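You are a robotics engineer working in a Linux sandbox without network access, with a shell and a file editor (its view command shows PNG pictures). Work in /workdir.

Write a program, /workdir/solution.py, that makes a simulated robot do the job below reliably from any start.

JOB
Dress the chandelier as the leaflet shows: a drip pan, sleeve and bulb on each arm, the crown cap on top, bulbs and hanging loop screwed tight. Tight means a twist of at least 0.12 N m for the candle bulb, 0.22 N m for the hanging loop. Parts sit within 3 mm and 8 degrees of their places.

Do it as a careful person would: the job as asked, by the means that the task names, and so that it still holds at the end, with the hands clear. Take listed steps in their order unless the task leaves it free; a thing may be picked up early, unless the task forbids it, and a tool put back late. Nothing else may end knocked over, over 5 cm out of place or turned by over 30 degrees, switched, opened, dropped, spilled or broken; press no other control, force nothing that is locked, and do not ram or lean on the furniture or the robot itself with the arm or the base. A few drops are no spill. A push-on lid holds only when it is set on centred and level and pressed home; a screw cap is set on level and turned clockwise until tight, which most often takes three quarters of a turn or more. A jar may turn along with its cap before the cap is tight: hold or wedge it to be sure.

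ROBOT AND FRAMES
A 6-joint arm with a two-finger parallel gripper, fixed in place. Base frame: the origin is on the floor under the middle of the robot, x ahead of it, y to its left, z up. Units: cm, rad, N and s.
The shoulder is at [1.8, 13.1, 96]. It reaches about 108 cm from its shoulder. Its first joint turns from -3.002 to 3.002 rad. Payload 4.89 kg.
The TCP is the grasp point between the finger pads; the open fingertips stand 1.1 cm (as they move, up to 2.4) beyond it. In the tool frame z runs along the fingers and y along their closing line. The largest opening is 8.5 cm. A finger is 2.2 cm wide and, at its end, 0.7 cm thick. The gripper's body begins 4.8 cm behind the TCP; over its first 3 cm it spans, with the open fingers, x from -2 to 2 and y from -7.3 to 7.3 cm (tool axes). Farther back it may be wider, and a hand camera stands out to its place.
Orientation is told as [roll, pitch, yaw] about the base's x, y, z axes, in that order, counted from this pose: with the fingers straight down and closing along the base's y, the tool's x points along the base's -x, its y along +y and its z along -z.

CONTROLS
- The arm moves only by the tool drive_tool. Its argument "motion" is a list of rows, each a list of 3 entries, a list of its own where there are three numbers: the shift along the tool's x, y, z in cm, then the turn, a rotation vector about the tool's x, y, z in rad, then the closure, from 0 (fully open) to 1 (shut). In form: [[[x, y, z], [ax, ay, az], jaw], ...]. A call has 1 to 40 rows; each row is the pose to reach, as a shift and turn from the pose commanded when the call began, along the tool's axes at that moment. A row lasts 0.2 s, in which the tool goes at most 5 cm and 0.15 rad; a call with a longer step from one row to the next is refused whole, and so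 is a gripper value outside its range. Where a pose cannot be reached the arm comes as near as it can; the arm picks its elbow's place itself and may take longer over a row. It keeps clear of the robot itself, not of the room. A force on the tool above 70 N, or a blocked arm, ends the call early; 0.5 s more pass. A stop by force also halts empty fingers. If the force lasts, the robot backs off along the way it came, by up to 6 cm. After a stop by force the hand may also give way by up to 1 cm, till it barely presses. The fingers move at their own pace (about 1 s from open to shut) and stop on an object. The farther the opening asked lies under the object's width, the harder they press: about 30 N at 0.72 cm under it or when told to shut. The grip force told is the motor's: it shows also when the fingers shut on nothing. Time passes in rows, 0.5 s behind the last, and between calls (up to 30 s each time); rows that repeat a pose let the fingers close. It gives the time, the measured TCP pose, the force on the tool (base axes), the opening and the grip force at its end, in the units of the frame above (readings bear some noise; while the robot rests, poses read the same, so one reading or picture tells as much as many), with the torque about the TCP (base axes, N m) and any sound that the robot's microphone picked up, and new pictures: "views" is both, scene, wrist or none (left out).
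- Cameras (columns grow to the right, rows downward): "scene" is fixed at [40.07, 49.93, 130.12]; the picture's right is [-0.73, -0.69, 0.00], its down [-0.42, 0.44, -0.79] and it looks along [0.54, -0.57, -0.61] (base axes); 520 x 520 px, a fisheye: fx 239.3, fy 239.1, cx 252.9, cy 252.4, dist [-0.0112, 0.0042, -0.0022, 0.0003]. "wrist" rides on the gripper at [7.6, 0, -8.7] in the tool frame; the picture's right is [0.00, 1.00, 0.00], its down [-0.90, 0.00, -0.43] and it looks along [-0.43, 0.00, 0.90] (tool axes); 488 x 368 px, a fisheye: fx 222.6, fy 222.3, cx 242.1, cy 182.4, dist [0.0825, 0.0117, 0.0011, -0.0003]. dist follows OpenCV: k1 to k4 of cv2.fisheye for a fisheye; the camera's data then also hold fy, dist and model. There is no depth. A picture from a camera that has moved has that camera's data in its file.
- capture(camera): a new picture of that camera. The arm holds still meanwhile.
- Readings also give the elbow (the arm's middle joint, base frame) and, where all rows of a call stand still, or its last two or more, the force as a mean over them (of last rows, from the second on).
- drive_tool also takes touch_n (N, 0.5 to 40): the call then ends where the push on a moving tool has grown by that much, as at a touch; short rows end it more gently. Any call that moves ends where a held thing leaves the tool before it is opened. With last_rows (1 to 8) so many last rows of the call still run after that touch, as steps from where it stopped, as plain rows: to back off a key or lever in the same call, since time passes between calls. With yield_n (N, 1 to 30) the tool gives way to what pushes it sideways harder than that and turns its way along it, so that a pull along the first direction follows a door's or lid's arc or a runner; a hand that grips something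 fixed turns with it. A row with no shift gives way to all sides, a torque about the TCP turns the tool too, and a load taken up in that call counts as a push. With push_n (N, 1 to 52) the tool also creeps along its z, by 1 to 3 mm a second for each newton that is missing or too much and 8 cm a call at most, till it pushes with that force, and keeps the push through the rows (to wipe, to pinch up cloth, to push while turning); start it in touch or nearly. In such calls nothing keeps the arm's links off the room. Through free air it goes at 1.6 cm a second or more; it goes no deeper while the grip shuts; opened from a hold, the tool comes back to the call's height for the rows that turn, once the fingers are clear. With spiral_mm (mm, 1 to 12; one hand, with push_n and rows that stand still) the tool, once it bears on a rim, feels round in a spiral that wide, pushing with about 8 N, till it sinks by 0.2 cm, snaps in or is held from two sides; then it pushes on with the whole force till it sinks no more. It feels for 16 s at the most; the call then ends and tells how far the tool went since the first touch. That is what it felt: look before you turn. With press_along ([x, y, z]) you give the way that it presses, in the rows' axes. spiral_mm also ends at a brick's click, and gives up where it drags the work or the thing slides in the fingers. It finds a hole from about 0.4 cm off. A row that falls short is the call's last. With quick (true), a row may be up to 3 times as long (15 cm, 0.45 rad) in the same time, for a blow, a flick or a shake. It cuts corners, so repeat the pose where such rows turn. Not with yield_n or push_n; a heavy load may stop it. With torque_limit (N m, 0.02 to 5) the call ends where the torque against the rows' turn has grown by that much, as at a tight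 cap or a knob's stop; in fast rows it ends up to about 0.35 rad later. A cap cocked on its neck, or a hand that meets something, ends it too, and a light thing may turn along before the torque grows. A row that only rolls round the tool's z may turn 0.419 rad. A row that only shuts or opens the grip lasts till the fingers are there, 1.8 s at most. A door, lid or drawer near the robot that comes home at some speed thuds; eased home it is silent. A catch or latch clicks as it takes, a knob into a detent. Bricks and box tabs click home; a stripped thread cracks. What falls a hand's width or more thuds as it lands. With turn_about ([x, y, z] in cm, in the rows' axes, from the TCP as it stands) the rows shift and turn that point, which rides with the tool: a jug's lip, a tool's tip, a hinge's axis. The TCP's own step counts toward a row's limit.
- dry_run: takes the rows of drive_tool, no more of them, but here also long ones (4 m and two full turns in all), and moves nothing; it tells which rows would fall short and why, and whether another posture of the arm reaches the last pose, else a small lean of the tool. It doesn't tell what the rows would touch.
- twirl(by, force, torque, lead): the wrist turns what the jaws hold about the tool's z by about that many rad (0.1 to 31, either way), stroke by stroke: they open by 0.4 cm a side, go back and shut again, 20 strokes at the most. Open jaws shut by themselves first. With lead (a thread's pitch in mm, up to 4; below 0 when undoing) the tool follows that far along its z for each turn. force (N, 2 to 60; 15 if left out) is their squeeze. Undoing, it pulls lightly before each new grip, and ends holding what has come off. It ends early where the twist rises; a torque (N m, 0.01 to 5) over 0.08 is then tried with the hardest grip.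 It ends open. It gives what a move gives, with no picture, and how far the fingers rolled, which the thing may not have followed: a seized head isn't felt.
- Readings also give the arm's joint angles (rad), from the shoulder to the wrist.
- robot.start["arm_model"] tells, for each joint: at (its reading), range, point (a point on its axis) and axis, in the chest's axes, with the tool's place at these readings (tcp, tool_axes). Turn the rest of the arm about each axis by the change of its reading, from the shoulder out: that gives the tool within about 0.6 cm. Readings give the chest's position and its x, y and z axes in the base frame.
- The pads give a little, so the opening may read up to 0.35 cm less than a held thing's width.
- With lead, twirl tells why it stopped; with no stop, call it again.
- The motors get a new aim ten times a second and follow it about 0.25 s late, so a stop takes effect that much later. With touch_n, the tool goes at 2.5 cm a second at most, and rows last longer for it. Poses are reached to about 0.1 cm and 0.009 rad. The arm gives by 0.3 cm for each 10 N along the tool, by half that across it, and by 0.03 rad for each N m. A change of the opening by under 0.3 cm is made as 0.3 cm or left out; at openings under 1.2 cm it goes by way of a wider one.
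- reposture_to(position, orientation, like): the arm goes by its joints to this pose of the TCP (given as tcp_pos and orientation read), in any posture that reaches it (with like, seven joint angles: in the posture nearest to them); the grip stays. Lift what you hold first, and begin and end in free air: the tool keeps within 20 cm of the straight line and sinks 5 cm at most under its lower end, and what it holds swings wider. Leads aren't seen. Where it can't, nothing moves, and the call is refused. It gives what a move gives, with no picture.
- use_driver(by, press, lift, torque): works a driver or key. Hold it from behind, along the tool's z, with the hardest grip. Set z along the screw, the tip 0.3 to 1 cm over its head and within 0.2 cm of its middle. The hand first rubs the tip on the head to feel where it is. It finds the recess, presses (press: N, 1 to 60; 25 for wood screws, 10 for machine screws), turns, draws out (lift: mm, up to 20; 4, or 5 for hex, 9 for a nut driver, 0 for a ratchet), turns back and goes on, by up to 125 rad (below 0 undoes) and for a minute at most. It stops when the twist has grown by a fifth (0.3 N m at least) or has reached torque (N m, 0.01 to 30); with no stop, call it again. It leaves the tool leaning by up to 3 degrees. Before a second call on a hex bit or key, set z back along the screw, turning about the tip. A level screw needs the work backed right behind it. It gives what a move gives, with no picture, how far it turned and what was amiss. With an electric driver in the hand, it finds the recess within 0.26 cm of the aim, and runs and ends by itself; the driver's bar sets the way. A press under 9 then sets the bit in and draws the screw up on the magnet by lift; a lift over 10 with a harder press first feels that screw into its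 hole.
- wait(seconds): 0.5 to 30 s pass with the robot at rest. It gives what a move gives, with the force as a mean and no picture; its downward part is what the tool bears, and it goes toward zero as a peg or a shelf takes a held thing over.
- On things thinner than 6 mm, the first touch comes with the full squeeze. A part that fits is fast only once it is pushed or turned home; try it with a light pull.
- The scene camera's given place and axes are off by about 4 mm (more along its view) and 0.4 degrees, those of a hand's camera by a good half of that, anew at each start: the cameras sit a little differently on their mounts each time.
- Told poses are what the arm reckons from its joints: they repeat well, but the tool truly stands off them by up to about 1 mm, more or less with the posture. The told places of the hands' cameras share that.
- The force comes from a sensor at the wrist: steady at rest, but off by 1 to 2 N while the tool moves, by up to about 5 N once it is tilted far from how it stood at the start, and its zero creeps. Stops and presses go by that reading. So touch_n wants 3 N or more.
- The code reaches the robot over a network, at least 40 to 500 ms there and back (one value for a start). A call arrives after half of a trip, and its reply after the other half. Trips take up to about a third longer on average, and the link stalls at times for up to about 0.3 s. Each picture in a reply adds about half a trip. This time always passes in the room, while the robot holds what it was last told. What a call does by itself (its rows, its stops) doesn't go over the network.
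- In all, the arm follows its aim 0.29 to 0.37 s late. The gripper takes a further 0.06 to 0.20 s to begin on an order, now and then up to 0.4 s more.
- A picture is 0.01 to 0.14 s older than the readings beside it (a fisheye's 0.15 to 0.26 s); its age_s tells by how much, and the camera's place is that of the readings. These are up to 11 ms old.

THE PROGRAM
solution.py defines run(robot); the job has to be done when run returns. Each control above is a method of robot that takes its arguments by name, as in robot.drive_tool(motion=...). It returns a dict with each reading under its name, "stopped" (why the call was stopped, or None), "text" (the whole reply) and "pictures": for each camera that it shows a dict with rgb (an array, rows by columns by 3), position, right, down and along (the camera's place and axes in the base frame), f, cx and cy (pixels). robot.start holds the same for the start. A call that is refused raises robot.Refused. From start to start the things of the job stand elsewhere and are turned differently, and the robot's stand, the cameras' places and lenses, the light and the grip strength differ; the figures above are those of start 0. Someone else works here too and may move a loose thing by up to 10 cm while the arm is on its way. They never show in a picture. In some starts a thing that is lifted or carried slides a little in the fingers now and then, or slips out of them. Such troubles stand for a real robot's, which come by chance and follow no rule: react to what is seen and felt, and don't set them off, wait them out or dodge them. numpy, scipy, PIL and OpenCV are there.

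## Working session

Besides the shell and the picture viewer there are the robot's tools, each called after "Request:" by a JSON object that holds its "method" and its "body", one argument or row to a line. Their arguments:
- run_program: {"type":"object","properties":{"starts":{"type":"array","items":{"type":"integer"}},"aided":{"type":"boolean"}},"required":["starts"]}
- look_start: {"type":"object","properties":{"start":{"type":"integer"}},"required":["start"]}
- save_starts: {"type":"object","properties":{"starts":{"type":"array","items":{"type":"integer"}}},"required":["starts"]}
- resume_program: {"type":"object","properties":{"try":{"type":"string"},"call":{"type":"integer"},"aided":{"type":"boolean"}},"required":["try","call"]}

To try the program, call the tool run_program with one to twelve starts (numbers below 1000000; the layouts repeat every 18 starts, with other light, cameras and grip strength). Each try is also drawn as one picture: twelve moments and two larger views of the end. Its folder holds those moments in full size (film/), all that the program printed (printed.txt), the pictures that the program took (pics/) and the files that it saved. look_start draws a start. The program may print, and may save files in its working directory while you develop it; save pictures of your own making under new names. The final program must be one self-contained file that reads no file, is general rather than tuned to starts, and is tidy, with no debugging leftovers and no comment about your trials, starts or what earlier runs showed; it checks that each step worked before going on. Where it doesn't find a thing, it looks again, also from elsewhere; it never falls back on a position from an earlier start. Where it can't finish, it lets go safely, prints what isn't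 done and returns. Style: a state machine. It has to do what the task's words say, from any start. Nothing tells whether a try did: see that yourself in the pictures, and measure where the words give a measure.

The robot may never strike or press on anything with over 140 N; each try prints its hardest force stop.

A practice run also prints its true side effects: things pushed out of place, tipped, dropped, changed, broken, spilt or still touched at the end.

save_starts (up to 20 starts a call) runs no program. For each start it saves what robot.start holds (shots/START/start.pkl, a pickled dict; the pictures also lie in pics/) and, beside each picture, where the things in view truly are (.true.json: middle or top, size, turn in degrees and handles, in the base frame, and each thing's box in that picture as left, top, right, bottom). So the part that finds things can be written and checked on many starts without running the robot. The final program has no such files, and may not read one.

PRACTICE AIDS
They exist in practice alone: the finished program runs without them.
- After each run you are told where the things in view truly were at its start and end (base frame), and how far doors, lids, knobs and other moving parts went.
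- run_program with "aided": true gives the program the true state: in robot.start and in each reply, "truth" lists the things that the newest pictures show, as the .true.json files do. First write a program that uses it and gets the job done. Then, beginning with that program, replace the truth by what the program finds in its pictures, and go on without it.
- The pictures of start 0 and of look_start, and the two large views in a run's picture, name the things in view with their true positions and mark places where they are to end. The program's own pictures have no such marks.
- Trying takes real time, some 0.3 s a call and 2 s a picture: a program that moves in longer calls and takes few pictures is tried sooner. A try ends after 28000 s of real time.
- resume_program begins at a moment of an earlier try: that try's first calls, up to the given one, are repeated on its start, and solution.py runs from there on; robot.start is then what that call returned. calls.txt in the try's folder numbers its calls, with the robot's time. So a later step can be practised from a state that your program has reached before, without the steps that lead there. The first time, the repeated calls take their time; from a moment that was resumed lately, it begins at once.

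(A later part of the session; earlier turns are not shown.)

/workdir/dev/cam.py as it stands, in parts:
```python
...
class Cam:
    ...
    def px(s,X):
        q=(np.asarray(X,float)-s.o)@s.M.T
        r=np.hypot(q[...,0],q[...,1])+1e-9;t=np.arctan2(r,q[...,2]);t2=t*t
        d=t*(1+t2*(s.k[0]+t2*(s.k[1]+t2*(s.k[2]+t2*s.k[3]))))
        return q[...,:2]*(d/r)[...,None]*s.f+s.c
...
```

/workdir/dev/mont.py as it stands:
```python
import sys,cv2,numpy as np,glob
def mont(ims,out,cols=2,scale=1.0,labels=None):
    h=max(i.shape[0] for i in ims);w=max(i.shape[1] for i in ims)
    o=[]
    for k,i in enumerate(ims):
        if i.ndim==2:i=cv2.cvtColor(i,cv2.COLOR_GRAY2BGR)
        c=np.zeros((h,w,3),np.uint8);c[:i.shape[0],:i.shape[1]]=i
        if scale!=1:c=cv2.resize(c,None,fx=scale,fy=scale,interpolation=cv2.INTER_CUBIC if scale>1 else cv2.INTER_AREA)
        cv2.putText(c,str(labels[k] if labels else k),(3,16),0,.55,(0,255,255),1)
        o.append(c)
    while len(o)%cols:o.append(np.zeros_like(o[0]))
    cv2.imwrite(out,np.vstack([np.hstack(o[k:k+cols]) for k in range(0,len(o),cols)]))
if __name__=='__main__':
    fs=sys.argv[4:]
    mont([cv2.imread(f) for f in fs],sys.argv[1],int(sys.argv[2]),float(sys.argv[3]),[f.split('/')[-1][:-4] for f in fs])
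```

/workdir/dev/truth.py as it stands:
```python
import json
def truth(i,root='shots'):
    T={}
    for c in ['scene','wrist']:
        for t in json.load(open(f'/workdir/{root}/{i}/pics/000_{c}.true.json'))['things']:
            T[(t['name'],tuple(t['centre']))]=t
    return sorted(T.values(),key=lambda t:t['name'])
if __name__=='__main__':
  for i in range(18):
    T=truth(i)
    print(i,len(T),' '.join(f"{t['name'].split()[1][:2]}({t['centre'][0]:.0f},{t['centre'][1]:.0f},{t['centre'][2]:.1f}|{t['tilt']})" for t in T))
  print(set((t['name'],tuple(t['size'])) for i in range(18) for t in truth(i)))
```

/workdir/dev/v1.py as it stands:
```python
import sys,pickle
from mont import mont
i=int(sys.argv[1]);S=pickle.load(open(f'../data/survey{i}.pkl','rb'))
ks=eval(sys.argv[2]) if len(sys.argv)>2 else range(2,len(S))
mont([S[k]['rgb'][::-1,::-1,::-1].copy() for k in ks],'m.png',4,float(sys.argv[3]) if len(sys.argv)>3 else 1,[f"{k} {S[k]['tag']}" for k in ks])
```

View /workdir/dev/m.png

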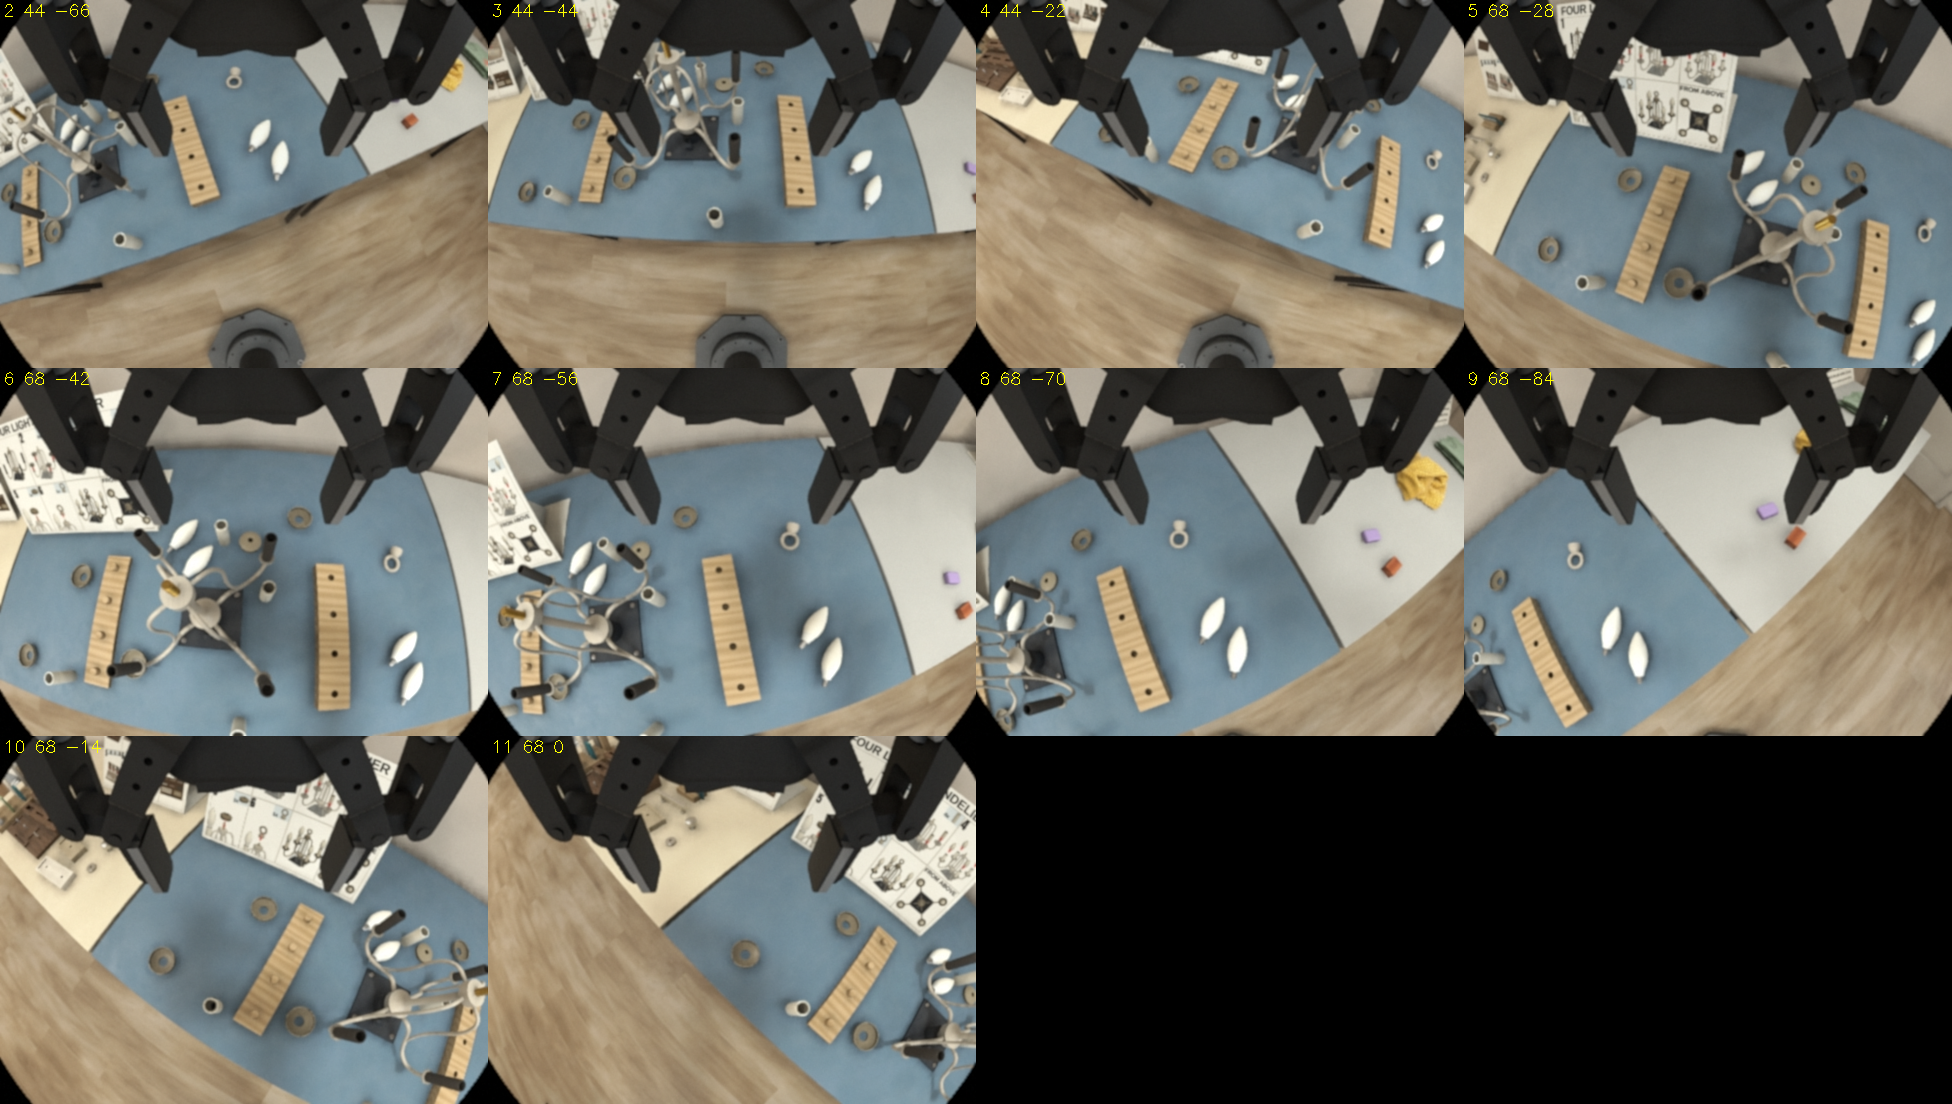

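```bash
cd /workdir/dev; cat > st1.py <<'E'
import pickle,numpy as np,cv2
from cam import Cam
from truth import truth
np.set_printoptions(precision=2,suppress=True,linewidth=200)
for i in range(18):
    S=pickle.load(open(f'../data/survey{i}.pkl','rb'));T=truth(i)
    tabs=[];acc={}
    for s in S[2:]:
        c=Cam(s);im=cv2.GaussianBlur(s['rgb'].astype(np.float32),(0,0),.8)
        b=np.log((im[...,2]+4)/(im[...,0]+4));ok=(im[...,1]>40)&(b>.12)&(im[...,1]>im[...,0]*1.08)
        if ok.sum()<8000:continue
        t=np.median(im[ok],0);tabs.append(t)
        for th in T:
            p=np.array(th['centre']);k=th['name'].split()[1]
            if k in('pan','cap'):pts=p+np.array([[np.cos(a),np.sin(a),0] for a in np.arange(8)*.785])*(1.9 if k=='pan' else 1.5)+[0,0,.3]
            elif k=='sleeve':pts=p+np.array([[0,0,z] for z in(-1,0)]) if th['tilt']<45 else p[None]
            elif k=='loop':
                a=np.radians(th['yaw']-90);pts=p-np.array([[np.cos(a),np.sin(a),0]])*2.2+[0,0,.4]
            else:pts=p[None]
            for u in c.px(pts):
                if 40<u[0]<448 and 5<u[1]<210:
                    v=np.log((im[int(u[1]+.5),int(u[0]+.5)]+4)/(t+4));acc.setdefault(k,[]).append([v.mean(),v[2]-v[0],v[1]-(v[0]+v[2])/2])
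    tabs=np.array(tabs)
    print(i,'table',np.median(tabs,0),'G range',tabs[:,1].min().round(),tabs[:,1].max().round(),'b sd',np.log(tabs[:,2]/tabs[:,0]).std().round(3),' '.join(f"{k}{np.median(acc[k],0)[:2]}" for k in sorted(acc)))
E
python3 st1.py
```

```text
0 table [110.97 137.84 159.48] G range 128.0 148.0 b sd 0.004 bulb[ 0.59 -0.35] cap[ 0.14 -0.5 ] loop[-0.02 -0.43] pan[-0.1 -0.5] sleeve[ 0.23 -0.37]
1 table [103.99 121.44 134.67] G range 116.0 133.0 b sd 0.01 bulb[ 0.67 -0.34] cap[ 0.1  -0.53] loop[ 0.27 -0.43] pan[-0.09 -0.52] sleeve[ 0.23 -0.4 ]
2 table [ 92.9  107.38 117.56] G range 98.0 118.0 b sd 0.008 bulb[ 0.7  -0.36] cap[ 0.11 -0.54] loop[ 0.14 -0.43] pan[-0.13 -0.52] sleeve[ 0.2 -0.4]
3 table [ 93.44 114.64 128.85] G range 108.0 127.0 b sd 0.007 bulb[ 0.66 -0.34] cap[ 0.14 -0.52] loop[ 0.32 -0.42] pan[-0.1  -0.53] sleeve[ 0.25 -0.41]
4 table [102.06 117.58 129.29] G range 103.0 124.0 b sd 0.01 bulb[ 0.7  -0.31] cap[ 0.09 -0.53] loop[ 0.41 -0.4 ] pan[-0.09 -0.53] sleeve[ 0.19 -0.41]
5 table [ 90.21 103.06 112.2 ] G range 97.0 110.0 b sd 0.005 bulb[ 0.69 -0.36] cap[ 0.09 -0.53] loop[ 0.13 -0.43] pan[-0.12 -0.53] sleeve[ 0.23 -0.42]
6 table [132.69 156.14 166.75] G range 142.0 163.0 b sd 0.003 bulb[ 0.51 -0.22] cap[ 0.09 -0.51] loop[ 0.33 -0.41] pan[-0.12 -0.52] sleeve[ 0.24 -0.39]
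7 table [112.38 133.64 143.82] G range 124.0 143.0 b sd 0.007 bulb[ 0.63 -0.28] cap[ 0.06 -0.51] loop[ 0.36 -0.41] pan[-0.15 -0.5 ] sleeve[ 0.21 -0.4 ]
8 table [103.85 122.03 136.39] G range 111.0 135.0 b sd 0.006 bulb[ 0.67 -0.32] cap[ 0.14 -0.51] loop[ 0.28 -0.43] pan[-0.17 -0.51] sleeve[ 0.21 -0.42]
9 table [105.72 125.51 143.66] G range 114.0 139.0 b sd 0.005 bulb[ 0.66 -0.31] cap[ 0.16 -0.51] loop[ 0.28 -0.4 ] pan[-0.12 -0.53] sleeve[ 0.25 -0.36]
10 table [ 96.52 115.89 129.41] G range 106.0 125.0 b sd 0.005 bulb[ 0.64 -0.36] cap[ 0.05 -0.52] loop[ 0.25 -0.42] pan[-0.07 -0.49] sleeve[ 0.2 -0.4]
11 table [ 99.37 115.58 129.19] G range 105.0 122.0 b sd 0.011 bulb[ 0.71 -0.35] cap[ 0.11 -0.53] loop[ 0.09 -0.41] pan[-0.15 -0.51] sleeve[ 0.26 -0.41]
12 table [ 95.73 112.8  124.11] G range 98.0 125.0 b sd 0.005 bulb[ 0.66 -0.37] cap[ 0.14 -0.51] loop[ 0.34 -0.42] pan[-0.11 -0.52] sleeve[ 0.19 -0.36]
13 table [100.01 112.66 121.42] G range 100.0 127.0 b sd 0.005 bulb[ 0.7  -0.32] cap[ 0.11 -0.52] loop[ 0.14 -0.42] pan[-0.15 -0.53] sleeve[ 0.26 -0.39]
14 table [114.19 141.56 161.72] G range 132.0 150.0 b sd 0.004 bulb[ 0.57 -0.34] cap[ 0.15 -0.5 ] loop[ 0.33 -0.41] pan[-0.12 -0.51] sleeve[ 0.19 -0.4 ]
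15 table [ 96.72 114.23 127.62] G range 107.0 120.0 b sd 0.008 bulb[ 0.72 -0.35] cap[ 0.15 -0.52] loop[ 0.09 -0.42] pan[-0.14 -0.52] sleeve[ 0.3  -0.41]
16 table [ 94.46 118.11 136.07] G range 112.0 129.0 b sd 0.004 bulb[ 0.66 -0.34] cap[ 0.12 -0.52] loop[ 0.29 -0.41] pan[-0.14 -0.52] sleeve[ 0.2  -0.38]
17 table [ 90.3  110.7  122.85] G range 99.0 125.0 b sd 0.003 bulb[ 0.63 -0.31] cap[ 0.14 -0.51] loop[ 0.4  -0.42] pan[-0.09 -0.53] sleeve[ 0.21 -0.38]
```

```bash
cd /workdir/dev; python3 - <<'E'
import pickle,cv2
from mont import mont
S=pickle.load(open('../runs/004_start11/shots.pkl','rb'))
print(S[3].keys())
ks=[4,6,8,9,10,11,12,13,14,15,16,17]
mont([S[k]['rgb'][::-1,::-1,::-1][70:330,114:374].copy() for k in ks],'m.png',4,1.8,ks)
E
```

```text
dict_keys(['position', 'right', 'down', 'along', 'f', 'cx', 'cy', 'fy', 'dist', 'model', 'age_s', 'rgb', 'tag', 'tcp', 'R', 'truth'])
```

View /workdir/dev/m.png

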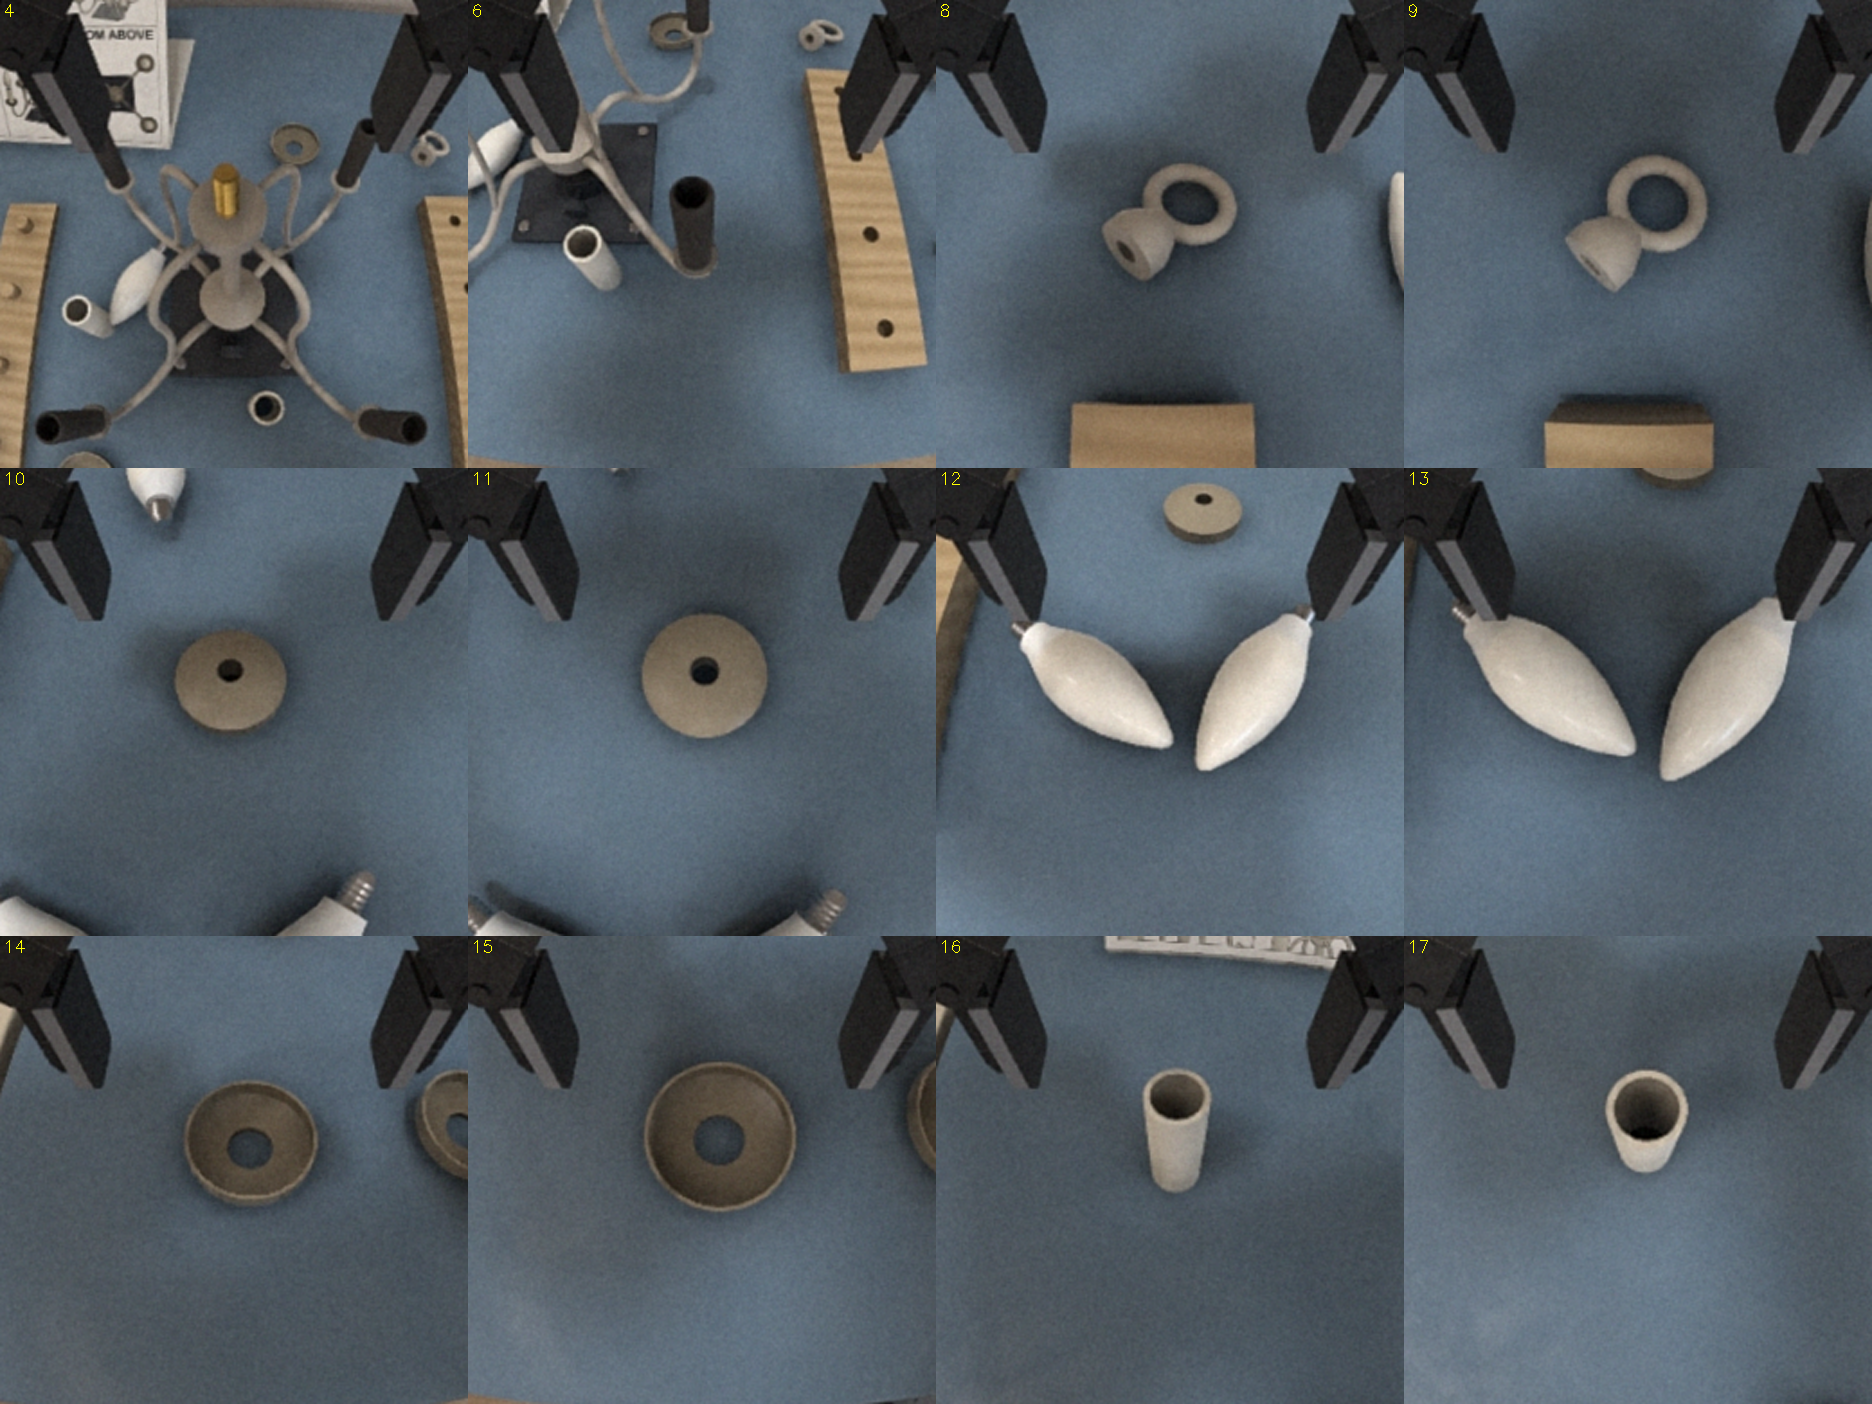

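```bash
cd /workdir/dev
python3 - <<'E'
import pickle,numpy as np,cv2
from mont import mont
S=pickle.load(open('../data/survey7.pkl','rb'))
print({k:v for k,v in S[4].items() if k!='rgb'})
for s in S[2:6]:
    R=s['R'];print((np.array(s['position'])-s['tcp'])@R, np.array(s['along'])@R, np.array(s['right'])@R)
S=pickle.load(open('../runs/004_start11/shots.pkl','rb'))
ims=[]
for k in (4,6,9,13,15,17):
    im=cv2.GaussianBlur(S[k]['rgb'].astype(np.float32),(0,0),1.)
    b=np.log((im[...,2]+4)/(im[...,0]+4));ok=(im[...,1]>40)&(b>.12)&(im[...,1]>im[...,0]*1.08)
    t=np.median(im[ok],0);v=np.log((im+4)/(t+4));print(t)
    b=v[...,2]-v[...,0]
    ims.append(cv2.applyColorMap(np.clip((b+.9)*255,0,255).astype(np.uint8),cv2.COLORMAP_TURBO)[::-1,::-1].copy())
bar=cv2.applyColorMap(np.tile(np.arange(256,dtype=np.uint8),(20,1)),cv2.COLORMAP_TURBO)
for j in range(11):bar[:8,min(255,int(j*25.5))]=0
ims[0][20:40,:256]=bar
mont(ims,'m.png',3,1.2)
E
```

```text
{'position': array([ 47.19, -16.53, 118.42]), 'right': array([ 0.3797,  0.9251, -0.0049]), 'down': array([ 0.8711, -0.3557,  0.3386]), 'along': array([ 0.3114, -0.1329, -0.941 ]), 'f': 222.6, 'cx': 242.1, 'cy': 182.4, 'fy': 222.3, 'dist': array([ 0.0825,  0.0117,  0.0011, -0.0003]), 'model': 'fisheye', 'age_s': 0.188, 'tag': '44 -22', 'tcp': array([ 53.23, -19.12, 108.96]), 'R': array([[-0.9206662 ,  0.3787967 , -0.09426989],
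       [ 0.37736858,  0.92546653,  0.03323625],
       [ 0.09983342, -0.004975  , -0.99499173]]), 'w': 8.53}
[ 7.52869505  0.11360785 -8.73528157] [-0.42935405 -0.00149883  0.90312395] [-3.10377297e-03  9.99990504e-01  9.67812609e-05]
[ 7.52744953  0.10061785 -8.74279587] [-0.4296725  -0.0011052   0.90293195] [-1.46689041e-03  1.00003976e+00  5.81268545e-04]
[ 7.48263257  0.06196273 -8.75714968] [-4.30790983e-01 -3.55733874e-04  9.02514472e-01] [-9.62465637e-04  1.00000258e+00 -1.71960375e-04]
[ 7.49257878  0.09910495 -8.71346896] [-4.31274369e-01 -9.02020871e-04  9.02258957e-01] [-2.40733782e-03  9.99985480e-01 -1.18054051e-04]
[ 88.74414 103.78316 116.43552]
[ 93.92479 109.96977 123.53526]
[ 83.520424  97.945244 110.615524]
[ 89.37567 104.49921 117.80707]
[ 84.447296  95.59543  105.34308 ]
[ 91.666855 105.53726  117.276505]
```

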